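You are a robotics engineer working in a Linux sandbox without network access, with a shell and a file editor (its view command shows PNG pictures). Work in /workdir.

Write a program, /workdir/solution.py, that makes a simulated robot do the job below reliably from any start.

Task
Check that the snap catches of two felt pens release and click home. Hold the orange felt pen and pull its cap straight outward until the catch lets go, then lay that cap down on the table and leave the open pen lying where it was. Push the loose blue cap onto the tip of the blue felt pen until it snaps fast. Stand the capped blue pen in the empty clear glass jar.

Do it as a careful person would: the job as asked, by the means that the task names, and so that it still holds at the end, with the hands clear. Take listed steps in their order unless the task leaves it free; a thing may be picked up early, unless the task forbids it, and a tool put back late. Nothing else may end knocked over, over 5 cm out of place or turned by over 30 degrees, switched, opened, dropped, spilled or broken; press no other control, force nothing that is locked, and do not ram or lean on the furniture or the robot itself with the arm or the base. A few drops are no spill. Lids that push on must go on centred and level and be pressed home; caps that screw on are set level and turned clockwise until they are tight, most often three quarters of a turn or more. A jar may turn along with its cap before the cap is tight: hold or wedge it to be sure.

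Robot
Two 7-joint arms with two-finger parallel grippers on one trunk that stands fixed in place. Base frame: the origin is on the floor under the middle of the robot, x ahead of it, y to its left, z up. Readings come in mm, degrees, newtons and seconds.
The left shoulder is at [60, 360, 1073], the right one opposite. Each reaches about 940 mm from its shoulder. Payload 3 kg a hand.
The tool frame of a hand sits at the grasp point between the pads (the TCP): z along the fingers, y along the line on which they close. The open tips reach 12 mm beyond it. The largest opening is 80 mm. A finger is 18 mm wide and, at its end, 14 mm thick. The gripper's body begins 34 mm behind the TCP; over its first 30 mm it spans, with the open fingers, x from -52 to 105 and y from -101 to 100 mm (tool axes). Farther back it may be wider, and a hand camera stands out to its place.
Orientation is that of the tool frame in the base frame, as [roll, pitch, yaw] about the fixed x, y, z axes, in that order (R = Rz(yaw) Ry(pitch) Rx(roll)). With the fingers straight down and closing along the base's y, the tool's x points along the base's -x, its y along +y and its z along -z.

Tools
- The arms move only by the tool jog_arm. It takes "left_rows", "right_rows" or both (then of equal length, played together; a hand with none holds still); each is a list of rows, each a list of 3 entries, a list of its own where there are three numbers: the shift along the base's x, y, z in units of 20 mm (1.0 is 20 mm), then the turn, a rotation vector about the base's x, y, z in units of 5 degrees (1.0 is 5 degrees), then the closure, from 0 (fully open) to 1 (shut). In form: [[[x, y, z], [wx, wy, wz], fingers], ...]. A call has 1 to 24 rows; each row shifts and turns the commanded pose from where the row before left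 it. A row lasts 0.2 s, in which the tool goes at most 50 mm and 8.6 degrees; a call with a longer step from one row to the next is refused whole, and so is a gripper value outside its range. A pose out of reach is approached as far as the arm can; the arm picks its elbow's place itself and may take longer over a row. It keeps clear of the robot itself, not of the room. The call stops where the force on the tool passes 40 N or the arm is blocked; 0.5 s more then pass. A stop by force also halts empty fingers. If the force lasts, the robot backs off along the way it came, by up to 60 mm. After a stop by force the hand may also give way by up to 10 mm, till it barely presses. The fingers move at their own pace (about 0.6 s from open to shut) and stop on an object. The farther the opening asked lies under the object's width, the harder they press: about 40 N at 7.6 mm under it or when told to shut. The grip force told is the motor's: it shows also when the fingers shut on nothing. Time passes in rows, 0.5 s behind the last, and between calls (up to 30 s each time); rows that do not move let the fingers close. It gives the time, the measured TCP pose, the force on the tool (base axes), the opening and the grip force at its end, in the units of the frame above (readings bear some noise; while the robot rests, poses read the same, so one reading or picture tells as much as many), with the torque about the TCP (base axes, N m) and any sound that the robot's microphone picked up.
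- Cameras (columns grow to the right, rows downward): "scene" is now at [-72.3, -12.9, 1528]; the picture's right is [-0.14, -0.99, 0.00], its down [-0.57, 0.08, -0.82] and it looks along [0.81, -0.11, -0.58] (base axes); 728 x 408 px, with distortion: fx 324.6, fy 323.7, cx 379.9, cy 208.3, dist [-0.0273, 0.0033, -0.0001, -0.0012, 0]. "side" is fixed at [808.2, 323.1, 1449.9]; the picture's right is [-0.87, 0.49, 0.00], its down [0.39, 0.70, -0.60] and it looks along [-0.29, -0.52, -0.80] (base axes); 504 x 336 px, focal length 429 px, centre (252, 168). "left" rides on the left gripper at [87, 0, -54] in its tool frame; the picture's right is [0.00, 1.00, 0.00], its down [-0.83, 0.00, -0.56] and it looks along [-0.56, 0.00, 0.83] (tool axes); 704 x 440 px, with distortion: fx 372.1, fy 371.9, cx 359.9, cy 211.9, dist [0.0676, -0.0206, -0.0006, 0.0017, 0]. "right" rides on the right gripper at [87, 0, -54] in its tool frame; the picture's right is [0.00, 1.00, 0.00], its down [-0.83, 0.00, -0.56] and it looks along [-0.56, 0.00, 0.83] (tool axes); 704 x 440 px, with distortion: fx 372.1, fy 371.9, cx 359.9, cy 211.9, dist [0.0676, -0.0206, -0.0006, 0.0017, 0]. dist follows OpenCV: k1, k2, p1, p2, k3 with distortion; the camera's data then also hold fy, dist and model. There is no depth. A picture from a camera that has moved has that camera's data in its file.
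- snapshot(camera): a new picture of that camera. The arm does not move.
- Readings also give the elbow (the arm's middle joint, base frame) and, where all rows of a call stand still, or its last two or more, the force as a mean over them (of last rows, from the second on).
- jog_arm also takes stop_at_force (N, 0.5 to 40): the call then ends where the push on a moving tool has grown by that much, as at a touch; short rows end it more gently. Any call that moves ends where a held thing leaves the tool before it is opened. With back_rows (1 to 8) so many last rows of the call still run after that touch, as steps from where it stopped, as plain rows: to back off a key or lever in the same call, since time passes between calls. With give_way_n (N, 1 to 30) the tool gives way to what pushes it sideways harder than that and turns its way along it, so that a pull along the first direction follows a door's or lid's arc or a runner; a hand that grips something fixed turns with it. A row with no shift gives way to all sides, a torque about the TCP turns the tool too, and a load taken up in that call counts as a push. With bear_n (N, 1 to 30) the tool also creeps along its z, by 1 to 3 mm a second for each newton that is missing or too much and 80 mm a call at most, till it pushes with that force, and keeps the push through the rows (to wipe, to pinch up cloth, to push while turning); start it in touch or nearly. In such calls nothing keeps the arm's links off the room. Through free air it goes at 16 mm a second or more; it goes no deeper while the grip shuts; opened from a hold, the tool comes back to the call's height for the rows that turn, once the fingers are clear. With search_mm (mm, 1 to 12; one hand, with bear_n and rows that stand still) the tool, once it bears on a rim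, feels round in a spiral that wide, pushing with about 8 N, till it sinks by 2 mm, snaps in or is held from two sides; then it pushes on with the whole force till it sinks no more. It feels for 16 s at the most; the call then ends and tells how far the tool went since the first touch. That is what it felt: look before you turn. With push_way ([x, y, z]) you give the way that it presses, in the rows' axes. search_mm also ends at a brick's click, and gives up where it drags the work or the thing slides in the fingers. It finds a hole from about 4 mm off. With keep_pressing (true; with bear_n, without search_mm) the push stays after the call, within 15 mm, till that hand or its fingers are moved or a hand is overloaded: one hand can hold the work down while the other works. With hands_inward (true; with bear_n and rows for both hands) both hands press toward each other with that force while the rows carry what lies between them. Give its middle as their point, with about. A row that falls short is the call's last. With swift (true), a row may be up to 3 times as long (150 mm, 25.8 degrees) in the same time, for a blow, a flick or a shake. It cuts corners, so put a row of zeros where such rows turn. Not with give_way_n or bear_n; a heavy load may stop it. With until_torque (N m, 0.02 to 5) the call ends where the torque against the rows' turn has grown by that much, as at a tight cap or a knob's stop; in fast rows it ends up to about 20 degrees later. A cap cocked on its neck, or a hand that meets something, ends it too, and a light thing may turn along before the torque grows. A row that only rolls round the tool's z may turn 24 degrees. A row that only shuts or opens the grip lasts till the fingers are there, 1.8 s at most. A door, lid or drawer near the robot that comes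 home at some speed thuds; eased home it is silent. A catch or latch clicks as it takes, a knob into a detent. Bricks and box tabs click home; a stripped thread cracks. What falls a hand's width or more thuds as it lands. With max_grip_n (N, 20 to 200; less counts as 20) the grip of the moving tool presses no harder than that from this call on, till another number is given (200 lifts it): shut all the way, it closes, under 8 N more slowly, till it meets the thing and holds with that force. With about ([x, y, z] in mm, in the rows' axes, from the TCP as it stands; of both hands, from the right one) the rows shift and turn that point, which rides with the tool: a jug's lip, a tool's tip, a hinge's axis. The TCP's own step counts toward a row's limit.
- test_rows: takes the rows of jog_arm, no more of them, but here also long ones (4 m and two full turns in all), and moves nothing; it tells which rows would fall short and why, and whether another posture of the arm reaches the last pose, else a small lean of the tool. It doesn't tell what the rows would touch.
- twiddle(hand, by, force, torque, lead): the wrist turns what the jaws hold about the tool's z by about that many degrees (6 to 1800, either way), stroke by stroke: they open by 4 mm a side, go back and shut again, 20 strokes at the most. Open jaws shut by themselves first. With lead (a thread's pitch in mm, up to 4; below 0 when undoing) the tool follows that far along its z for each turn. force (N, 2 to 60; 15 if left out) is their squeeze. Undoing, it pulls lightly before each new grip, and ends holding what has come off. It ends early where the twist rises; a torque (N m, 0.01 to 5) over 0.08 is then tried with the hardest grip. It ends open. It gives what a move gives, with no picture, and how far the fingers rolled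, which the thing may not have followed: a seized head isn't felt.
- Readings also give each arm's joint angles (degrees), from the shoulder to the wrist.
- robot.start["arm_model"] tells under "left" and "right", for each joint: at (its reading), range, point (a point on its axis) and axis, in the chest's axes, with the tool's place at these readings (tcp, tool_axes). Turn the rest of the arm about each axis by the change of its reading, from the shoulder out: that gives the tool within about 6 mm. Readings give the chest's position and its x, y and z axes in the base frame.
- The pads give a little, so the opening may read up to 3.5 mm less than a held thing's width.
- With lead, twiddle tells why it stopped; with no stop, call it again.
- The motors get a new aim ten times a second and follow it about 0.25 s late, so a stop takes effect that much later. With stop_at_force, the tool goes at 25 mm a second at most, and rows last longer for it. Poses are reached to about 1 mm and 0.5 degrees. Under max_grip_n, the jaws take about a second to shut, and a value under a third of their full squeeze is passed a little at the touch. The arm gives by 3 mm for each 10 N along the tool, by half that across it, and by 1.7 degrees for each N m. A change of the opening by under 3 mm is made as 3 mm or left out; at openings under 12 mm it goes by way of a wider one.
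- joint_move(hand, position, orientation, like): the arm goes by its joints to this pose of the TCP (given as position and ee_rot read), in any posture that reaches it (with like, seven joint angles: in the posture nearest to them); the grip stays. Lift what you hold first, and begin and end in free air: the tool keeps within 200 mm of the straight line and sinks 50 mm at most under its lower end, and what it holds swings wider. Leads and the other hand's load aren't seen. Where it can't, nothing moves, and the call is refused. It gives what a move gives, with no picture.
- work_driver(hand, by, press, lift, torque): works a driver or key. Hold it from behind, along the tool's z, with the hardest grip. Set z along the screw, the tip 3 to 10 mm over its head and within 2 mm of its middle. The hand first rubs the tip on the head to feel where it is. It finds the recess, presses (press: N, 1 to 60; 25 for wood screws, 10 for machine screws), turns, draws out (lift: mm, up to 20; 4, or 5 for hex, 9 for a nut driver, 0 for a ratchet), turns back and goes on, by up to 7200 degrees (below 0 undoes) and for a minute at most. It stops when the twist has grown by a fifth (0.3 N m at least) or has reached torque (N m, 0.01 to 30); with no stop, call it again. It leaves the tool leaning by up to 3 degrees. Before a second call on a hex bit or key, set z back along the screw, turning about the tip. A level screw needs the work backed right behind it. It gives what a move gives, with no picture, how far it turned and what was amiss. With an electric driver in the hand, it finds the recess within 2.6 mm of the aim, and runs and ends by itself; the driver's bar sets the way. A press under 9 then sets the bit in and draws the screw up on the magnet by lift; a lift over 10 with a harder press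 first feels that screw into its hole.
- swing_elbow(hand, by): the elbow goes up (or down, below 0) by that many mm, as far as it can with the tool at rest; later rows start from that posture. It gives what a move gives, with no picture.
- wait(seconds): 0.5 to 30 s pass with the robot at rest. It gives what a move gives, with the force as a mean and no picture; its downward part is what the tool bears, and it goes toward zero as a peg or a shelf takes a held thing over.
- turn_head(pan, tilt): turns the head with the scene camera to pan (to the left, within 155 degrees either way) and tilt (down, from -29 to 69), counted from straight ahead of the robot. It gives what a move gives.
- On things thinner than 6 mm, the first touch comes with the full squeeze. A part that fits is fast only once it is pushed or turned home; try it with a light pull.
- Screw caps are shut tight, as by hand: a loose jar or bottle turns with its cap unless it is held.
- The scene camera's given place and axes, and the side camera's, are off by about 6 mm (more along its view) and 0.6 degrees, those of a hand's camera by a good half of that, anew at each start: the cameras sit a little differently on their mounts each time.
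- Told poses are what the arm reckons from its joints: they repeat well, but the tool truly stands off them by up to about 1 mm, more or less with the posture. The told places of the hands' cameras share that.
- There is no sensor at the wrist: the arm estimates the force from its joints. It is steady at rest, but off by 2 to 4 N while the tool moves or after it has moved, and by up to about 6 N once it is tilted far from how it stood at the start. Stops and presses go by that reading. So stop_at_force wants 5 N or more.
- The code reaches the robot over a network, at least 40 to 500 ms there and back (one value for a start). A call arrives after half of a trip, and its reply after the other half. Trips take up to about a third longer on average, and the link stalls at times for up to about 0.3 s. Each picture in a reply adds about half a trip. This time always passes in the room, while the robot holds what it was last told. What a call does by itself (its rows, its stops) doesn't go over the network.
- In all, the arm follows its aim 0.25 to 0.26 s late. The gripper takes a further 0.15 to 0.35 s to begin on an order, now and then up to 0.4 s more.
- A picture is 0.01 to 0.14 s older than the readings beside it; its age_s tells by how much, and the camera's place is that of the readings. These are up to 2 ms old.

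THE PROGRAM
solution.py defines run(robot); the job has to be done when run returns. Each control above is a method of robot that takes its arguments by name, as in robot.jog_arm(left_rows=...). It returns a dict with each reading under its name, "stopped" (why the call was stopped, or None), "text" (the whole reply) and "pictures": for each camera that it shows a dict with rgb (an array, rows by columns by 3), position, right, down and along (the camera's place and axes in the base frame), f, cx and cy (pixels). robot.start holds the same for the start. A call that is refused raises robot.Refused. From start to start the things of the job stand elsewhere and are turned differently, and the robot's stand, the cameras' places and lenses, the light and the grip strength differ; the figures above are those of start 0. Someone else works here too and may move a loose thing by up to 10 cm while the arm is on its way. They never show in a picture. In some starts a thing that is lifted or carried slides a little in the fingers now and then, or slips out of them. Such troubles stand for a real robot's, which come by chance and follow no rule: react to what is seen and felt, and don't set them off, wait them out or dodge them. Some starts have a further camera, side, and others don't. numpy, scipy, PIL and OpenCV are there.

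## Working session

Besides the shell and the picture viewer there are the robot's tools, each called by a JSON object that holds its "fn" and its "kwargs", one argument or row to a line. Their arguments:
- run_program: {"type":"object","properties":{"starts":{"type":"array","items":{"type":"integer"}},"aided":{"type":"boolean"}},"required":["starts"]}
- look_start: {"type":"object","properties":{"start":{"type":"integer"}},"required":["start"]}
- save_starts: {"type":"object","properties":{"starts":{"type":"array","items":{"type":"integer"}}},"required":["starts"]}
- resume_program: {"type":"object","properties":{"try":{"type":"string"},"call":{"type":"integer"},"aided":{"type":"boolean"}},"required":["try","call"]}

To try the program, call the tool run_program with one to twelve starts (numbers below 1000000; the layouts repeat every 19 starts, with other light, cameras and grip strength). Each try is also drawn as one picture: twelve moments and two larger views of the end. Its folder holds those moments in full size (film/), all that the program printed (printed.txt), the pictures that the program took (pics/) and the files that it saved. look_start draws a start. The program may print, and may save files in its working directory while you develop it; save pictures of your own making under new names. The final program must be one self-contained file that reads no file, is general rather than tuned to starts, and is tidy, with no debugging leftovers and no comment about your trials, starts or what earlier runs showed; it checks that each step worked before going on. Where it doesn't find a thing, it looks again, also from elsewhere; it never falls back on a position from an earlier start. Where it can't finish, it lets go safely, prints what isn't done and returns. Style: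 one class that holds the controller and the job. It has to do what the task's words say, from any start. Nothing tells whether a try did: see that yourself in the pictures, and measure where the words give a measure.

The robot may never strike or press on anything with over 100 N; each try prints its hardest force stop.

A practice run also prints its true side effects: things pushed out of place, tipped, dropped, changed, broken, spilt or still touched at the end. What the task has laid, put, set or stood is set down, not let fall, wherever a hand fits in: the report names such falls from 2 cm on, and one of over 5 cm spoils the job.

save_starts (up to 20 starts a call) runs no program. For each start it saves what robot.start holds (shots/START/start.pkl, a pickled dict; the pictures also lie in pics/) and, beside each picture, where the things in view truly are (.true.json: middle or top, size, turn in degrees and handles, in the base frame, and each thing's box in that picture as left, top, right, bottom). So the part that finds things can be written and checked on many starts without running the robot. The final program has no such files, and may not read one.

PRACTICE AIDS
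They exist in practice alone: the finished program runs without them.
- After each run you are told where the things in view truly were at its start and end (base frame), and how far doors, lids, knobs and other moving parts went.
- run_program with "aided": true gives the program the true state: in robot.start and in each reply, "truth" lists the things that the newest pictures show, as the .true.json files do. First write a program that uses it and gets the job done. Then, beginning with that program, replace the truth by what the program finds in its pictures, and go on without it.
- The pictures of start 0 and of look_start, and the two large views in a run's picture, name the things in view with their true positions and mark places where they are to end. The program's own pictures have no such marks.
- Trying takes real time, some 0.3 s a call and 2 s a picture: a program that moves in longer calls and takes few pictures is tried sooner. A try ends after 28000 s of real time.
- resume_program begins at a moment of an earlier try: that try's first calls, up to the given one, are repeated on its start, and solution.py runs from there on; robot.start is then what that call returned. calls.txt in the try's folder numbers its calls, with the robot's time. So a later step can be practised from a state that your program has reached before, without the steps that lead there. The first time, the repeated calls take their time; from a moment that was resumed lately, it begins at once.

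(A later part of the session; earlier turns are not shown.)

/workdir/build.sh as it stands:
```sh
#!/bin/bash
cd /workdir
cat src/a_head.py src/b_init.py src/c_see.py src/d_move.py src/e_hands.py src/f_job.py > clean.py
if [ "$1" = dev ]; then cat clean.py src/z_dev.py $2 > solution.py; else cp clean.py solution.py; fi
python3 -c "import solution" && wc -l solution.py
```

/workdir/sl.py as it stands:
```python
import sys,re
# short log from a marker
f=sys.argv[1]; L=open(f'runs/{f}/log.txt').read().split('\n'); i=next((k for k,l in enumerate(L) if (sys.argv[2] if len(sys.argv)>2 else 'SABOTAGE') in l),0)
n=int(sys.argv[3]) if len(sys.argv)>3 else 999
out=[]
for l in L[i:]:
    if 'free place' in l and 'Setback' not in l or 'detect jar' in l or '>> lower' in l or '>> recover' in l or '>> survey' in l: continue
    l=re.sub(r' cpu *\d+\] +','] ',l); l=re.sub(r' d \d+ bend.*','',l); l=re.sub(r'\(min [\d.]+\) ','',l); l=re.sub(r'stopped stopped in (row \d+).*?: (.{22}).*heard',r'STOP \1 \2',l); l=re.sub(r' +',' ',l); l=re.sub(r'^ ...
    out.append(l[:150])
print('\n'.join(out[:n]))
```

{"fn": "run_program", "kwargs": {
  "starts": [1,4,13,18,2,5,10,14]
}}

```text
start 1: the program ran to its end; ended at 389 s after 328 calls; force stops 0; side effects: none; picture: runs/021_start1/film.png
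truly, at the start (base frame, mm): felt pen middle [716.0, 146.0, 727.0], turned -90.0 degrees; felt pen middle [716.0, -150.0, 727.0], turned -90.0 degrees; water jar top [743.0, 218.0, 724.0], turned 79.0 degrees; felt pen lid middle [700.0, -80.0, 739.0], turned -90.0 degrees; water jar middle [743.0, 218.0, 762.0], turned 79.0 degrees; felt pen lid middle [665.0, 144.0, 728.0], turned -90.0 degrees; wooden disc middle [946.0, -152.0, 722.0], turned -90.0 degrees; spin art machine on-off key middle [913.0, -371.0, 755.0], slid to -0.0 (shut 0.0, open 4.0); rechargeable cell middle [1035.0, -239.0, 768.0], turned -90.0 degrees; blank plywood gift tag middle [930.0, 168.0, 721.0], turned -90.0 degrees; scratch art board middle [942.0, 340.0, 721.0], turned -90.0 degrees; craft stick frame middle [970.0, 0.0, 722.0], turned -90.0 degrees; wooden disc middle [1046.0, -152.0, 722.0], turned -90.0 degrees
truly, at the end (base frame, mm): felt pen middle [699.0, 145.0, 727.0], turned -87.0 degrees; felt pen middle [741.0, 217.0, 788.0], turned -76.0 degrees; water jar top [743.0, 218.0, 724.0], turned 79.0 degrees; felt pen lid middle [741.0, 217.0, 840.0], turned -44.0 degrees; water jar middle [743.0, 218.0, 762.0], turned 79.0 degrees; felt pen lid middle [694.0, 95.0, 728.0], turned 120.0 degrees; blank plywood gift tag middle [930.0, 168.0, 721.0], turned -90.0 degrees; spin art machine on-off key middle [913.0, -371.0, 755.0], slid to -0.0 (shut 0.0, open 4.0); wooden disc middle [946.0, -152.0, 722.0], turned -90.0 degrees; scratch art board middle [942.0, 340.0, 721.0], turned -90.0 degrees; ink pad middle [1022.0, 168.0, 726.0], turned -90.0 degrees; rechargeable cell middle [1035.0, -239.0, 768.0], turned -90.0 degrees; wooden stylus middle [1002.0, 340.0, 724.0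], turned -90.0 degrees; craft stick frame middle [970.0, 0.0, 722.0], turned -90.0 degrees; clay slug middle [1070.0, 248.0, 735.0], turned -90.0 degrees; spin art machine turntable middle [1035.0, -365.0, 758.0], turned to 0.0 degrees (shut 0.0, open 360.0)
truly, parts that move: spin art machine on-off key slides from 0 (shut) to 4 (open) mm: -0 at the start, -0 to -0 on the way, -0 at the end; spin art machine turntable turns from 0 (shut) to 360 (open) degrees: 0 at the start, 0 to 0 on the way, 0 at the end; glue gun on-off key slides from 0 (shut) to 4 (open) mm: -0 at the start, -0 to -0 on the way, -0 at the end; glue gun trigger slides from 0 (shut) to 8 (open) mm: -0 at the start, -0 to -0 on the way, -0 at the end
Setback: the orange cap slipped out of the left hand.
Setback: the left hand found no way to the orange cap.
Setback: sabotage.
The job is done.

start 4: the program ran to its end; ended at 263 s after 206 calls; force stops 0; side effects: none; picture: runs/021_start4/film.png
truly, at the start (base frame, mm): felt pen middle [716.0, 97.0, 727.0], turned -90.0 degrees; felt pen middle [716.0, -200.0, 727.0], turned -90.0 degrees; water jar top [832.0, -90.0, 724.0], turned 62.0 degrees; felt pen lid middle [665.0, 94.0, 728.0], turned -90.0 degrees; felt pen lid middle [700.0, -130.0, 739.0], turned -90.0 degrees; water jar middle [832.0, -90.0, 762.0], turned 62.0 degrees; spin art machine on-off key middle [913.0, -421.0, 755.0], slid to -0.0 (shut 0.0, open 4.0)
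truly, at the end (base frame, mm): felt pen middle [714.0, 98.0, 727.0], turned -87.0 degrees; felt pen middle [830.0, -89.0, 788.0], turned -105.0 degrees; water jar top [832.0, -90.0, 724.0], turned 62.0 degrees; felt pen lid middle [830.0, -89.0, 840.0], turned 133.0 degrees; felt pen lid middle [697.0, -5.0, 728.0], turned -30.0 degrees; water jar middle [832.0, -90.0, 762.0], turned 62.0 degrees; wooden disc middle [946.0, -202.0, 722.0], turned -90.0 degrees; blank plywood gift tag middle [930.0, 118.0, 721.0], turned -90.0 degrees; craft stick frame middle [970.0, -50.0, 722.0], turned -90.0 degrees
truly, parts that move: spin art machine on-off key slides from 0 (shut) to 4 (open) mm: -0 at the start, -0 to -0 on the way, -0 at the end; glue gun on-off key slides from 0 (shut) to 4 (open) mm: -0 at the start, -0 to -0 on the way, -0 at the end; spin art machine turntable turns from 0 (shut) to 360 (open) degrees: 0 at the start, 0 to 0 on the way, 0 at the end; glue gun trigger slides from 0 (shut) to 8 (open) mm: -0 at the start, -0 to -0 on the way, -0 at the end; spin art machine paint arm turns from 0 (shut) to 90 (open) degrees: 0 at the start, 0 to 0 on the way, 0 at the end
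Setback: sabotage.
The job is done.

start 13: the program ran to its end; ended at 300 s after 206 calls; force stops 0; side effects: none; picture: runs/021_start13/film.png
truly, at the start (base frame, mm): felt pen middle [666.0, 146.0, 727.0], turned -90.0 degrees; felt pen middle [666.0, -150.0, 727.0], turned -90.0 degrees; water jar top [705.0, 42.0, 724.0], turned 72.0 degrees; felt pen lid middle [615.0, 144.0, 728.0], turned -90.0 degrees; felt pen lid middle [650.0, -80.0, 739.0], turned -90.0 degrees; water jar middle [705.0, 42.0, 762.0], turned 72.0 degrees; spin art machine on-off key middle [863.0, -371.0, 755.0], slid to -0.0 (shut 0.0, open 4.0); blank plywood gift tag middle [880.0, 168.0, 721.0], turned -90.0 degrees; scratch art board middle [892.0, 340.0, 721.0], turned -90.0 degrees; wooden disc middle [896.0, -152.0, 722.0], turned -90.0 degrees
truly, at the end (base frame, mm): felt pen middle [665.0, 148.0, 727.0], turned -87.0 degrees; felt pen middle [706.0, 42.0, 788.0], turned 129.0 degrees; water jar top [705.0, 42.0, 724.0], turned 72.0 degrees; felt pen lid middle [706.0, 42.0, 840.0], turned 0.0 degrees; felt pen lid middle [608.0, -14.0, 728.0], turned -89.0 degrees; water jar middle [705.0, 42.0, 762.0], turned 72.0 degrees; wooden disc middle [896.0, -152.0, 722.0], turned -90.0 degrees; blank plywood gift tag middle [880.0, 168.0, 721.0], turned -90.0 degrees; spin art machine on-off key middle [863.0, -371.0, 755.0], slid to -0.0 (shut 0.0, open 4.0)
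truly, parts that move: spin art machine on-off key slides from 0 (shut) to 4 (open) mm: -0 at the start, -0 to -0 on the way, -0 at the end; spin art machine turntable turns from 0 (shut) to 360 (open) degrees: 0 at the start, 0 to 0 on the way, 0 at the end; glue gun on-off key slides from 0 (shut) to 4 (open) mm: -0 at the start, -0 to -0 on the way, -0 at the end; glue gun trigger slides from 0 (shut) to 8 (open) mm: -0 at the start, -0 to -0 on the way, -0 at the end
Setback: sabotage.
The job is done.

start 18: the program ran to its end; ended at 251 s after 195 calls; force stops 0; side effects: none; picture: runs/021_start18/film.png
truly, at the start (base frame, mm): felt pen middle [666.0, 197.0, 727.0], turned -90.0 degrees; felt pen middle [666.0, -100.0, 727.0], turned -90.0 degrees; water jar top [743.0, 112.0, 724.0], turned -105.0 degrees; felt pen lid middle [615.0, 194.0, 728.0], turned -90.0 degrees; felt pen lid middle [650.0, -30.0, 739.0], turned -90.0 degrees; water jar middle [743.0, 112.0, 762.0], turned -105.0 degrees; spin art machine on-off key middle [863.0, -321.0, 755.0], slid to -0.0 (shut 0.0, open 4.0); wooden disc middle [896.0, -102.0, 722.0], turned -90.0 degrees; rechargeable cell middle [985.0, -189.0, 768.0], turned -90.0 degrees; blank plywood gift tag middle [880.0, 218.0, 721.0], turned -90.0 degrees; craft stick frame middle [920.0, 50.0, 722.0], turned -90.0 degrees
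truly, at the end (base frame, mm): felt pen middle [665.0, 210.0, 727.0], turned -87.0 degrees; felt pen middle [741.0, 109.0, 788.0], turned 94.0 degrees; water jar top [743.0, 112.0, 724.0], turned -105.0 degrees; felt pen lid middle [741.0, 109.0, 840.0], turned -30.0 degrees; water jar middle [743.0, 112.0, 762.0], turned -105.0 degrees; felt pen lid middle [667.0, 35.0, 728.0], turned 0.0 degrees; blank plywood gift tag middle [880.0, 218.0, 721.0], turned -90.0 degrees; wooden disc middle [896.0, -102.0, 722.0], turned -90.0 degrees; spin art machine on-off key middle [863.0, -321.0, 755.0], slid to -0.0 (shut 0.0, open 4.0)
truly, parts that move: spin art machine on-off key slides from 0 (shut) to 4 (open) mm: -0 at the start, -0 to -0 on the way, -0 at the end; spin art machine turntable turns from 0 (shut) to 360 (open) degrees: 0 at the start, 0 to 0 on the way, 0 at the end; glue gun on-off key slides from 0 (shut) to 4 (open) mm: -0 at the start, -0 to -0 on the way, -0 at the end; spin art machine paint arm turns from 0 (shut) to 90 (open) degrees: 0 at the start, 0 to 0 on the way, 0 at the end; spin art machine red paint pump slides from 0 (shut) to 4 (open) mm: -0 at the start, -0 to -0 on the way, -0 at the end; glue gun trigger slides from 0 (shut) to 8 (open) mm: -0 at the start, -0 to -0 on the way, -0 at the end
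Setback: sabotage.
Setback: the blue pen is not where it was.
The job is done.

start 2: the program ran to its end; ended at 345 s after 294 calls; force stops 0; side effects: none; picture: runs/021_start2/film.png
truly, at the start (base frame, mm): felt pen middle [316.0, 146.0, 727.0], turned -90.0 degrees; felt pen middle [316.0, -150.0, 727.0], turned -90.0 degrees; water jar top [468.0, 64.0, 724.0], turned -171.0 degrees; rechargeable cell middle [635.0, -239.0, 768.0], turned -90.0 degrees; wooden disc middle [546.0, -152.0, 722.0], turned -90.0 degrees; spin art machine on-off key middle [513.0, -371.0, 755.0], slid to -0.0 (shut 0.0, open 4.0); spin art machine turntable middle [635.0, -365.0, 758.0], turned to 0.0 degrees (shut 0.0, open 360.0); scratch art board middle [542.0, 340.0, 721.0], turned -90.0 degrees; wooden disc middle [646.0, -152.0, 722.0], turned -90.0 degrees; spin art machine middle [617.0, -356.0, 769.0], turned -90.0 degrees; wooden stylus middle [602.0, 340.0, 724.0], turned -90.0 degrees; glue gun trigger middle [675.0, -26.0, 812.0], slid to -0.0 (shut 0.0, open 8.0); glue stick lid middle [742.0, 324.0, 796.0], turned -147.0 degrees; clay slug middle [670.0, 300.0, 735.0], turned -90.0 degrees; clay slug middle [670.0, 248.0, 735.0], turned -90.0 degrees; glue gun middle [675.0, -7.0, 796.0], turned -90.0 degrees
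truly, at the end (base frame, mm): felt pen middle [315.0, 149.0, 727.0], turned -87.0 degrees; felt pen middle [466.0, 66.0, 788.0], turned -85.0 degrees; water jar top [468.0, 64.0, 724.0], turned -171.0 degrees; felt pen lid middle [466.0, 66.0, 840.0], turned 11.0 degrees; felt pen lid middle [318.0, 23.0, 728.0], turned -60.0 degrees; water jar middle [468.0, 64.0, 762.0], turned -171.0 degrees; blank plywood gift tag middle [530.0, 168.0, 721.0], turned -90.0 degrees; wooden disc middle [546.0, -152.0, 722.0], turned -90.0 degrees; craft stick frame middle [570.0, 0.0, 722.0], turned -90.0 degrees; scratch art board middle [542.0, 340.0, 721.0], turned -90.0 degrees; spin art machine on-off key middle [513.0, -371.0, 755.0], slid to -0.0 (shut 0.0, open 4.0); ink pad middle [622.0, 168.0, 726.0], turned -90.0 degrees; rechargeable cell middle [635.0, -239.0, 768.0], turned -90.0 degrees; glue gun trigger middle [675.0, -26.0, 812.0], slid to -0.0 (shut 0.0, open 8.0)
truly, parts that move: spin art machine on-off key slides from 0 (shut) to 4 (open) mm: -0 at the start, -0 to -0 on the way, -0 at the end; spin art machine turntable turns from 0 (shut) to 360 (open) degrees: 0 at the start, 0 to 0 on the way, 0 at the end; glue gun trigger slides from 0 (shut) to 8 (open) mm: -0 at the start, -0 to -0 on the way, -0 at the end; glue gun on-off key slides from 0 (shut) to 4 (open) mm: -0 at the start, -0 to -0 on the way, -0 at the end; spin art machine paint arm turns from 0 (shut) to 90 (open) degrees: 0 at the start, 0 to 0 on the way, 0 at the end
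Setback: sabotage.
Setback: the left hand found no way to a free place.
The job is done.

start 5: the program ran to its end; ended at 241 s after 184 calls; force stops 0; side effects: none; picture: runs/021_start5/film.png
truly, at the start (base frame, mm): felt pen middle [716.0, 147.0, 727.0], turned -90.0 degrees; felt pen middle [716.0, -150.0, 727.0], turned -90.0 degrees; water jar top [822.0, 60.0, 724.0], turned -42.0 degrees; felt pen lid middle [665.0, 144.0, 728.0], turned -90.0 degrees; felt pen lid middle [700.0, -80.0, 739.0], turned -90.0 degrees; water jar middle [822.0, 60.0, 762.0], turned -42.0 degrees; blank plywood gift tag middle [930.0, 168.0, 721.0], turned -90.0 degrees; spin art machine on-off key middle [913.0, -371.0, 755.0], slid to -0.0 (shut 0.0, open 4.0)
truly, at the end (base frame, mm): felt pen middle [714.0, 148.0, 727.0], turned -87.0 degrees; felt pen middle [819.0, 58.0, 788.0], turned -87.0 degrees; water jar top [822.0, 60.0, 724.0], turned -42.0 degrees; felt pen lid middle [818.0, 58.0, 840.0], turned -121.0 degrees; felt pen lid middle [695.0, -14.0, 728.0], turned -32.0 degrees; water jar middle [822.0, 60.0, 762.0], turned -42.0 degrees; blank plywood gift tag middle [930.0, 168.0, 721.0], turned -90.0 degrees; wooden disc middle [946.0, -152.0, 722.0], turned -90.0 degrees; spin art machine on-off key middle [913.0, -371.0, 755.0], slid to -0.0 (shut 0.0, open 4.0)
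truly, parts that move: spin art machine on-off key slides from 0 (shut) to 4 (open) mm: -0 at the start, -0 to -0 on the way, -0 at the end; glue gun on-off key slides from 0 (shut) to 4 (open) mm: -0 at the start, -0 to -0 on the way, -0 at the end; spin art machine turntable turns from 0 (shut) to 360 (open) degrees: 0 at the start, 0 to 0 on the way, 0 at the end; glue gun trigger slides from 0 (shut) to 8 (open) mm: -0 at the start, -0 to -0 on the way, -0 at the end
Setback: sabotage.
The job is done.

start 10: the program ran to its end; ended at 800 s after 597 calls; force stops 0; side effects: none; picture: runs/021_start10/film.png
truly, at the start (base frame, mm): felt pen middle [666.0, 197.0, 727.0], turned -90.0 degrees; felt pen middle [666.0, -100.0, 727.0], turned -90.0 degrees; water jar top [681.0, 110.0, 724.0], turned -144.0 degrees; felt pen lid middle [615.0, 194.0, 728.0], turned -90.0 degrees; water jar middle [681.0, 110.0, 762.0], turned -144.0 degrees; felt pen lid middle [650.0, -30.0, 739.0], turned -90.0 degrees; spin art machine on-off key middle [863.0, -321.0, 755.0], slid to -0.0 (shut 0.0, open 4.0); blank plywood gift tag middle [880.0, 218.0, 721.0], turned -90.0 degrees; scratch art board middle [892.0, 390.0, 721.0], turned -90.0 degrees
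truly, at the end (base frame, mm): felt pen middle [676.0, 197.0, 727.0], turned -87.0 degrees; felt pen middle [648.0, 27.0, 727.0], turned -151.0 degrees; water jar top [681.0, 110.0, 724.0], turned -144.0 degrees; water jar middle [681.0, 110.0, 762.0], turned -144.0 degrees; felt pen lid middle [791.0, 65.0, 728.0], turned 180.0 degrees; spin art machine on-off key middle [863.0, -321.0, 755.0], slid to -0.0 (shut 0.0, open 4.0); felt pen lid middle [674.0, 246.0, 728.0], turned -60.0 degrees; wooden disc middle [896.0, -102.0, 722.0], turned -90.0 degrees; craft stick frame middle [920.0, 50.0, 722.0], turned -90.0 degrees; blank plywood gift tag middle [880.0, 218.0, 721.0], turned -90.0 degrees; spin art machine turntable middle [985.0, -315.0, 758.0], turned to 0.0 degrees (shut 0.0, open 360.0); spin art machine middle [967.0, -305.0, 769.0], turned -90.0 degrees; rechargeable cell middle [985.0, -189.0, 768.0], turned -90.0 degrees; glue gun middle [1025.0, 44.0, 796.0], turned -90.0 degrees; wooden disc middle [996.0, -102.0, 722.0], turned -90.0 degrees; ink pad middle [972.0, 218.0, 726.0], turned -90.0 degrees
truly, parts that move: spin art machine on-off key slides from 0 (shut) to 4 (open) mm: -0 at the start, -0 to -0 on the way, -0 at the end; spin art machine turntable turns from 0 (shut) to 360 (open) degrees: 0 at the start, 0 to 0 on the way, 0 at the end; glue gun on-off key slides from 0 (shut) to 4 (open) mm: -0 at the start, -0 to -0 on the way, -0 at the end; spin art machine paint arm turns from 0 (shut) to 90 (open) degrees: 0 at the start, 0 to 0 on the way, 0 at the end; glue gun trigger slides from 0 (shut) to 8 (open) mm: -0 at the start, -0 to -0 on the way, -0 at the end
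Setback: the orange cap slipped out of the left hand.
Setback: sabotage.
Setback: the left hand found no way to the blue cap.
Setback: the right hand found no way to the blue cap.
Setback: the left hand found no way to the blue cap.
Setback: the right hand found no way to the blue cap.
Setback: the left hand found no way to the blue cap.
Setback: the left hand found no way to the blue cap.
Setback: the right hand found no way to the blue cap.
Not done: snapping the blue cap on; standing the blue pen in the jar.

start 14: the program ran to its end; ended at 300 s after 223 calls; force stops 0; side effects: none; picture: runs/021_start14/film.png
truly, at the start (base frame, mm): felt pen middle [716.0, 147.0, 727.0], turned -90.0 degrees; felt pen middle [716.0, -150.0, 727.0], turned -90.0 degrees; water jar top [853.0, -26.0, 724.0], turned 14.0 degrees; felt pen lid middle [665.0, 144.0, 728.0], turned -90.0 degrees; felt pen lid middle [700.0, -80.0, 739.0], turned -90.0 degrees; scratch art board middle [942.0, 340.0, 721.0], turned -90.0 degrees; blank plywood gift tag middle [930.0, 168.0, 721.0], turned -90.0 degrees; spin art machine on-off key middle [913.0, -371.0, 755.0], slid to -0.0 (shut 0.0, open 4.0); water jar middle [853.0, -26.0, 762.0], turned 14.0 degrees
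truly, at the end (base frame, mm): felt pen middle [714.0, 149.0, 727.0], turned -87.0 degrees; felt pen middle [851.0, -25.0, 788.0], turned -105.0 degrees; water jar top [853.0, -26.0, 724.0], turned 15.0 degrees; felt pen lid middle [851.0, -25.0, 840.0], turned -109.0 degrees; water jar middle [853.0, -26.0, 762.0], turned 15.0 degrees; felt pen lid middle [688.0, -11.0, 728.0], turned -30.0 degrees; spin art machine on-off key middle [913.0, -371.0, 755.0], slid to -0.0 (shut 0.0, open 4.0); wooden disc middle [946.0, -152.0, 722.0], turned -90.0 degrees; blank plywood gift tag middle [930.0, 168.0, 721.0], turned -90.0 degrees; rechargeable cell middle [1035.0, -239.0, 768.0], turned -90.0 degrees; scratch art board middle [942.0, 340.0, 721.0], turned -90.0 degrees; ink pad middle [1022.0, 168.0, 726.0], turned -90.0 degrees; craft stick frame middle [970.0, 0.0, 722.0], turned -90.0 degrees; spin art machine turntable middle [1035.0, -365.0, 758.0], turned to 0.0 degrees (shut 0.0, open 360.0); wooden stylus middle [1002.0, 340.0, 724.0], turned -90.0 degrees; wooden disc middle [1046.0, -152.0, 722.0], turned -90.0 degrees
truly, parts that move: spin art machine on-off key slides from 0 (shut) to 4 (open) mm: -0 at the start, -0 to -0 on the way, -0 at the end; glue gun on-off key slides from 0 (shut) to 4 (open) mm: -0 at the start, -0 to -0 on the way, -0 at the end; spin art machine turntable turns from 0 (shut) to 360 (open) degrees: 0 at the start, 0 to 0 on the way, 0 at the end; glue gun trigger slides from 0 (shut) to 8 (open) mm: -0 at the start, -0 to -0 on the way, -0 at the end; spin art machine paint arm turns from 0 (shut) to 90 (open) degrees: 0 at the start, 0 to 0 on the way, 0 at the end
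Setback: sabotage.
The job is done.
```

```bash
cd /workdir; python3 sl.py 021_start10 'Setback: sabotage' 75 | cut -c1-170
```

```text
Setback: sabotage.
[#140] let go left [668. 344.8 900.1] [1.8, -0.2, -0.7] 
[#141] let go right [726.8 2.8 782.1] [0.1, 0.3, 0.9] 
[#148] detect blue pen 1.0 at [ 668.7 -101.7 726.9] ax [-1. -0.01 -0. ]
[#148] detect blue cap 0.58 at [732.1 70.9 726.8] ax [0.03 1. 0. ]
[#154] detect blue cap 0.61 at [733.1 65.9 726.8] ax [0.01 1. 0. ]
[#160] detect blue cap 0.73 at [732.8 65.2 726.4] ax [0.02 1. 0. ]
[#160] detect orange pen 1.0 at [676.4 195.3 726.6] ax [-1. -0.06 0. ]
[#160] detect orange cap 1.0 at [675.5 247.5 727.6] ax [0.84 0.54 0. ]
[#160] >> nudge blue cap at [732.5 65.4 727.1] ax [-0.04 -1. 0. ]
[#163] travel right to push the blue cap cost 45.3 [701. 59. 799.] z [-0.01 0.42 -0.91] x [-0. 0.91 0.42]
[#164] there False blue cap at [732.5 65.4 727.1] ax [-0.04 -1. 0. ] table 719.9
[#169] nudged True
[#175] detect blue pen 0.99 at [ 668.9 -101.3 727.1] ax [-1. -0.01 -0. ]
[#175] detect blue cap 0.51 at [795. 64.7 727.6] ax [-0.38 0.93 0. ]
[#181] detect blue cap 0.7 at [794.9 65.3 727.6] ax [-0.13 0.99 0. ]
[#181] detect orange pen 0.93 at [680.9 197.8 726.4] ax [-1. -0.05 -0. ]
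[#181] detect orange cap 1.0 at [675.1 247.2 727.1] ax [ 0.86 0.51 -0. ]
[#181] >> nudge blue cap at [792.7 64.2 728.6] ax [ 0.01 -1. -0. ]
[#181] nudged False
[#181] >> push_cap_on
[#181] >> pick left blue pen
[#186] travel left to the blue pen cost 6.6 [ 659. -101. 834.] z [ 0.17 0.01 -0.99] x [0.99 0. 0.17]
[#187] there True blue pen at [667. -98.9 727. ] ax [-1. -0.01 0. ] table 719.9
[#189] travel left to the blue pen cost 5.5 [ 665. -100. 779.] z [ 0.18 -0. -0.98] x [0.98 0.01 0.18]
[#190] there True blue pen at [666.6 -99.2 726.8] ax [-1. -0.01 0. ] table 720.0
[#194] seized left 12.2 31.1 off [ 0.5 0.3 -0.4 -0.2 -0.1 0.1]
[#196] inspect left blue pen sup 0.92 change [ 0.2 -0.1 -7.5 0. -5.5 -0.3] at [665.8 -98.5 775.4] ax [-1. -0.01 0.09]
[#196] >> regrip blue pen
[#196] >> put_down left
[#198] travel left to set the blue pen down cost 4.4 [654. -31. 777.] z [ 0.23 0.14 -0.96] x [0.84 0.48 0.27]
[#199] inspect left blue pen sup 0.95 change [ 0.6 0. -1.9 0. -1.4 -0. ] at [648. -34.2 773.9] ax [-0.87 -0.5 0.02]
[#202] STOP row 8 the force on the tool None
[#202] let go left [655.3 -32.1 734.7] [-1.5, 0.6, 1.5] [621.1 -51.4 731.3]
[#205] there True blue pen at [651.7 -37.4 727. ] ax [-0.87 -0.5 0. ] table 719.8
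[#205] >> pick right blue pen
[#209] travel right to the blue pen cost 2.1 [670. -25. 834.] z [-0. 0. -1.] x [-0.86 -0.5 0. ]
[#210] there True blue pen at [653.7 -38.6 726.9] ax [-0.87 -0.49 -0. ] table 720.0
[#212] travel right to the blue pen cost 1.8 [673. -27. 779.] z [-0. -0. -1.] x [-0.87 -0.49 0.01]
[#213] there True blue pen at [653.5 -38.5 727.5] ax [-0.87 -0.49 -0. ] table 719.9
[#217] seized right 12.2 30.9 off [-0. -0. -0.2 0.2 0. -0.3]
[#219] inspect right blue pen sup 0.83 change [-0.5 0.4 1.8 -0. -0.7 0.3] at [653.9 -37.4 771.3] ax [-0.88 -0.48 -0.01]
[#219] >> pick left blue cap
Setback: the left hand found no way to the blue cap.
[#221] let go left [668. 264. 900.2] [0.2, -1.6, -1.2] 
[#222] >> disentangle left
[#238] detect blue cap 0.51 at [1117.3 238.2 727.2] ax [ 1. -0.04 0. ]
[#241] detect blue cap 0.63 at [792.4 65.9 728.7] ax [ 0.06 1. -0. ]
[#241] detect orange pen 0.98 at [675.9 197. 726.9] ax [-1. -0.07 -0. ]
[#241] detect orange cap 1.0 at [672.8 246.1 729.9] ax [ 0.87 0.49 -0. ]
[#241] >> nudge blue cap at [791.6 65.4 729.7] ax [-0.01 -1. 0. ]
[#241] nudged False
[#241] >> push_cap_on
[#241] >> regrip blue pen
[#241] >> put_down right
[#245] travel right to set the blue pen down cost 2.1 [687. -24. 781.] z [-0.01 0.01 -1. ] x [-0.87 0.5 0.01]
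[#246] inspect right blue pen sup 0.84 change [-0. -0.2 0. 0. -0. -0.1] at [668.1 -14. 772.3] ax [-0.87 0.5 0. ]
[#249] STOP row 9 the force on the tool None
[#249] let go right [686.4 -25.4 734.5] [0.7, -1.0, 1.5] [640. 1.5 726.4]
[#252] there True blue pen at [665.6 -16.9 727.2] ax [-0.86 0.5 -0. ] table 720.5
[#252] >> pick left blue pen
[#256] travel left to the blue pen cost 2.8 [686. -28. 835.] z [-0. 0.01 -1. ] x [-0.86 0.51 0.01]
[#257] there True blue pen at [664.1 -16.3 726.6] ax [-0.87 0.49 -0. ] table 720.2
[#259] travel left to the blue pen cost 2.5 [684. -27. 778.] z [ 0. -0. -1.] x [-0.87 0.49 -0. ]
[#260] there True blue pen at [664.5 -16.2 727. ] ax [-0.87 0.49 -0. ] table 719.6
[#264] seized left 12.5 30.8 off [ 0.5 -0.2 0.3 0.1 -0. 0.2]
[#266] inspect left blue pen sup 0.88 change [-0.2 -0.5 2.1 0. -1.7 -0.4] at [665.2 -17.1 770.5] ax [-0.87 0.48 -0.03]
[#266] >> pick right blue cap
Setback: the right hand found no way to the blue cap.
[#269] let go right [ 667.3 -318.1 899.9] [1.5, 0.9, 1.3] 
[#270] >> disentangle right
[#283] >> unload left
[#283] >> put_down left
[#288] travel left to set the blue pen down cost 1.6 [649. -5. 781.] z [ 0.03 0.01 -1. ] x [0.87 0.49 0.03]
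[#289] inspect left blue pen sup 0.83 change [-0.6 -0. 7.1 -0. -5.3 -0. ] at [668.2 6.4 769.2] ax [ 0.86 0.5 -0.09]
```

```bash
cd /workdir; python3 sl.py 021_start1 'Setback: the orange cap slipped' 22 | cut -c1-170; echo; python3 sl.py 021_start2 'Setback: sabotage' 34 | cut -c1-170; grep -h "mouth" runs/021*/log.txt | wc -l; grep -H "mouth\|nudge" runs/021*/log.txt | cut -c1-100
```

```text
Setback: the orange cap slipped out of the left hand.
[#52] let go left [720.6 270.4 848.7] [0.2, 2.0, -1.5] 
[#53] let go right [729. -17. 794.2] [0.2, 1.3, 1.4] 
[#60] detect orange pen 1.0 at [718.4 2.5 727.3] ax [-0.5 0.86 0. ]
[#60] detect blue pen 1.0 at [ 716.8 -152.8 725.8] ax [-1. 0.01 0. ]
[#60] detect orange cap 1.0 at [750. 272.6 726.5] ax [ 1. 0.02 -0. ]
[#60] detect blue cap 1.0 at [700.8 -80.3 739. ] ax [-0. 0. 1.]
[#66] detect orange cap 0.94 at [750. 272.6 726.5] ax [ 1. 0.02 -0. ]
[#66] >> nudge orange cap at [749.3 271.5 727.8] ax [-1. -0.03 0. ]
[#66] nudged False
[#66] >> pick left orange cap
Setback: the left hand found no way to the orange cap.
[#66] let go left [ 733.9 213.9 1004.5] [-0.5, 3.0, 0.9] 
[#67] let go right [ 725. -189.5 1028.7] [-0.2, 0.2, -1.2] 
[#68] >> disentangle left
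[#85] detect orange pen 1.0 at [718.9 1.7 727.6] ax [-0.5 0.86 -0. ]
[#85] detect blue pen 1.0 at [ 717.7 -152. 725.9] ax [-1. 0.01 0. ]
[#85] detect orange cap 0.92 at [739.9 271.4 727.7] ax [-1. 0.05 -0. ]
[#85] detect blue cap 1.0 at [701.4 -81.4 739. ] ax [-0. 0. 1.]
[#91] detect orange cap 0.9 at [749.2 271.2 728.1] ax [-1. 0.03 -0. ]
[#91] >> nudge orange cap at [749.5 271.3 727.9] ax [-1. -0.01 0. ]
[#94] travel left to push the orange cap cost 43.5 [792. 260. 798.] z [-0.11 -0.4 -0.91] x [-0.23 -0.88 0.42]

Setback: sabotage.
[#97] let go left [380.1 187. 899.2] [-0.9, 0.8, -0.7] 
[#98] let go right [ 340.4 -219.3 783.1] [1.2, 1.3, 0.5] 
[#105] detect blue pen 0.95 at [ 317.3 -138.4 725.4] ax [-1. 0.01 0. ]
[#105] detect blue cap 1.0 at [ 283.3 -174.9 727.2] ax [-0.78 0.63 0. ]
[#111] detect blue cap 0.94 at [ 283.8 -174.2 726.8] ax [-0.77 0.64 -0. ]
[#111] detect orange pen 0.93 at [315.3 150.7 725.2] ax [-1. -0.05 0. ]
[#111] detect orange cap 1.0 at [320.6 26.4 726.8] ax [0.88 0.48 0. ]
[#111] >> push_cap_on
[#111] >> pick left blue pen
[#115] travel left to the blue pen cost 5.2 [ 338. -139. 832.] z [-0.01 0.01 -1. ] x [-1. 0.01 0.01]
[#116] there True blue pen at [ 317.2 -139.4 725.6] ax [-1. 0. 0.] table 719.0
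[#118] travel left to the blue pen cost 5.3 [ 339. -140. 777.] z [ 0. 0. -1.] x [-1. -0. -0.]
[#119] there True blue pen at [ 317. -139.3 725.9] ax [-1. 0. -0.] table 718.6
[#123] seized left 12.5 39.6 off [ 0.9 -0.7 -0.6 -0.2 0. -0.2]
[#125] inspect left blue pen sup 0.84 change [ 0.3 0.2 0.5 0. -1. 0.1] at [ 317.6 -139. 770.3] ax [-1. 0.01 -0.02]
[#125] >> pick right blue cap
[#129] travel right to the blue cap cost 10.3 [ 318. -202. 829.] z [-0.26 0.21 -0.94] x [-0.73 0.59 0.34]
[#130] there True blue cap at [ 284.3 -175.8 727. ] ax [ 0.77 -0.64 0. ] table 718.9
[#132] travel right to the blue cap cost 10.0 [ 303. -192. 778.] z [-0.27 0.22 -0.94] x [-0.72 0.6 0.35]
[#133] there True blue cap at [ 284.4 -176.4 727.5] ax [ 0.77 -0.64 -0. ] table 718.9
[#137] seized right 15.1 39.7 off [-0.1 -0.2 -0.7 0. 0.4 0.2]
[#139] inspect right blue cap sup 1.00 change [ 0.7 0.2 -0.4 -0. 0.1 0.1] at [ 284.7 -176.1 772.9] ax [ 0.77 -0.64 -0.01]
[#140] inspect right blue cap sup 1.00 change [-0.1 -0. 0.1 -0. -0. 0. ] at [ 284.9 -176.2 772.8] ax [ 0.77 -0.64 -0. ]
[#140] mouth True
[#140] >> meet left
[#145] travel left to meet the other cost 3.5 [287. -68. 854.] z [ 0.08 -0.56 -0.82] x [1. 0.09 0.03]
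[#147] travel right to the other's blue pen cost 1.9 [419. -70. 856.] z [-0.38 0.75 -0.54] x [-0.92 -0.35 0.17]
[#148] inspect left blue pen sup 0.85 change [-0.3 -0.1 0.4 0. -0.2 -0.2] at [310.4 -69.9 849.3] ax [1. 0.08 0.02]
[#149] inspect right blue cap sup 1.00 change [-0.6 0.1 0.6 -0. -0.4 0. ] at [408.7 -64. 851.7] ax [1. 0.06 0.03]
[#149] sight right [ 2.1 2.3 2.6 0. -0.3 0.2] at [312.5 -67.7 851.7] ax [1. 0.08 0.02]
[#151] inspect right blue cap sup 0.94 change [-0. -0. 0.1 -0. -0.3 0. ] at [405.2 -59.8 853. ] ax [1. 0.08 0.03]
[#151] sight right [ 2.2 3.3 1.8 0. -0.3 0.2] at [312.3 -67.4 851.3] ax [1. 0.08 0.02]
[#154] shift 4.0 [-2.9, 0.4, -0.3] [5.1, -0.4, 0.1]
8
runs/021_start1/log.txt:[  75.8 #66 cpu   17] >> nudge orange cap at [749.3 271.5 727.8] ax [-1.   -
runs/021_start1/log.txt:[  75.8 #66 cpu   17]    nudged False
runs/021_start1/log.txt:[  98.3 #91 cpu   21] >> nudge orange cap at [749.5 271.3 727.9] ax [-1.   -
runs/021_start1/log.txt:[ 116.7 #100 cpu   22]    nudged True
runs/021_start1/log.txt:[ 222.0 #193 cpu   36] >> nudge blue cap at [747.9 121.  724.2] ax [-0.04 -1
runs/021_start1/log.txt:[ 241.5 #204 cpu   36]    nudged True
runs/021_start1/log.txt:[ 276.3 #236 cpu   40]    mouth False
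runs/021_start10/log.txt:[ 221.4 #160 cpu   30] >> nudge blue cap at [732.5  65.4 727.1] ax [-0.04 -
runs/021_start10/log.txt:[ 239.8 #169 cpu   30]    nudged True
runs/021_start10/log.txt:[ 250.5 #181 cpu   34] >> nudge blue cap at [792.7  64.2 728.6] ax [ 0.01 -
runs/021_start10/log.txt:[ 250.5 #181 cpu   34]    nudged False
runs/021_start10/log.txt:[ 323.9 #241 cpu   39] >> nudge blue cap at [791.6  65.4 729.7] ax [-0.01 -
runs/021_start10/log.txt:[ 323.9 #241 cpu   39]    nudged False
runs/021_start10/log.txt:[ 414.3 #307 cpu   46] >> nudge blue cap at [792.1  64.4 728.7] ax [-0.01 -
runs/021_start10/log.txt:[ 414.3 #307 cpu   47]    nudged False
runs/021_start10/log.txt:[ 494.8 #369 cpu   53] >> nudge blue cap at [791.2  65.5 730.4] ax [ 0.02 -
runs/021_start10/log.txt:[ 494.8 #369 cpu   53]    nudged False
runs/021_start10/log.txt:[ 562.8 #419 cpu   57] >> nudge blue cap at [794.1  63.7 729.8] ax [ 0.03 -
runs/021_start10/log.txt:[ 562.8 #419 cpu   57]    nudged False
runs/021_start10/log.txt:[ 648.9 #482 cpu   65] >> nudge blue cap at [793.4  64.4 728.4] ax [-0.05 -
runs/021_start10/log.txt:[ 648.9 #482 cpu   65]    nudged False
runs/021_start10/log.txt:[ 723.4 #544 cpu   72] >> nudge blue cap at [790.7  65.3 730.1] ax [ 0.02 -
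runs/021_start10/log.txt:[ 723.4 #544 cpu   72]    nudged False
runs/021_start13/log.txt:[ 140.9 #98 cpu   18] >> nudge blue cap at [ 737.3 -133.2  724.6] ax [-1.  
runs/021_start13/log.txt:[ 163.7 #108 cpu   19]    nudged True
runs/021_start13/log.txt:[ 186.6 #129 cpu   22]    mouth True
runs/021_start13/log.txt:[ 205.7 #144 cpu   23]    mouth True
runs/021_start14/log.txt:[ 137.8 #107 cpu   23] >> nudge blue cap at [740.5 122.9 731.2] ax [-0.91 -
runs/021_start14/log.txt:[ 160.4 #116 cpu   23]    nudged True
runs/021_start14/log.txt:[ 189.8 #142 cpu   29]    mouth True
runs/021_start14/log.txt:[ 202.1 #155 cpu   29]    mouth True
runs/021_start18/log.txt:[ 131.1 #97 cpu   22] >> nudge blue pen at [706.7 180.  725.3] ax [ 1.    0
runs/021_start18/log.txt:[ 153.8 #106 cpu   26]    nudged True
runs/021_start2/log.txt:[ 208.9 #140 cpu   52]    mouth True
runs/021_start4/log.txt:[ 117.6 #98 cpu   15] >> nudge blue cap at [721.1 -53.4 729.5] ax [ 0.14  0.
runs/021_start4/log.txt:[ 138.5 #109 cpu   16]    nudged True
runs/021_start4/log.txt:[ 162.8 #130 cpu   21]    mouth True
runs/021_start4/log.txt:[ 176.4 #145 cpu   22]    mouth True
runs/021_start5/log.txt:[ 127.2 #97 cpu   19] >> nudge blue pen at [738.7 113.8 727.2] ax [-0.98 -0.
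runs/021_start5/log.txt:[ 147.8 #106 cpu   22]    nudged True
```

```bash
cd /workdir; ./build.sh dev
```

```text
1601 solution.py
```

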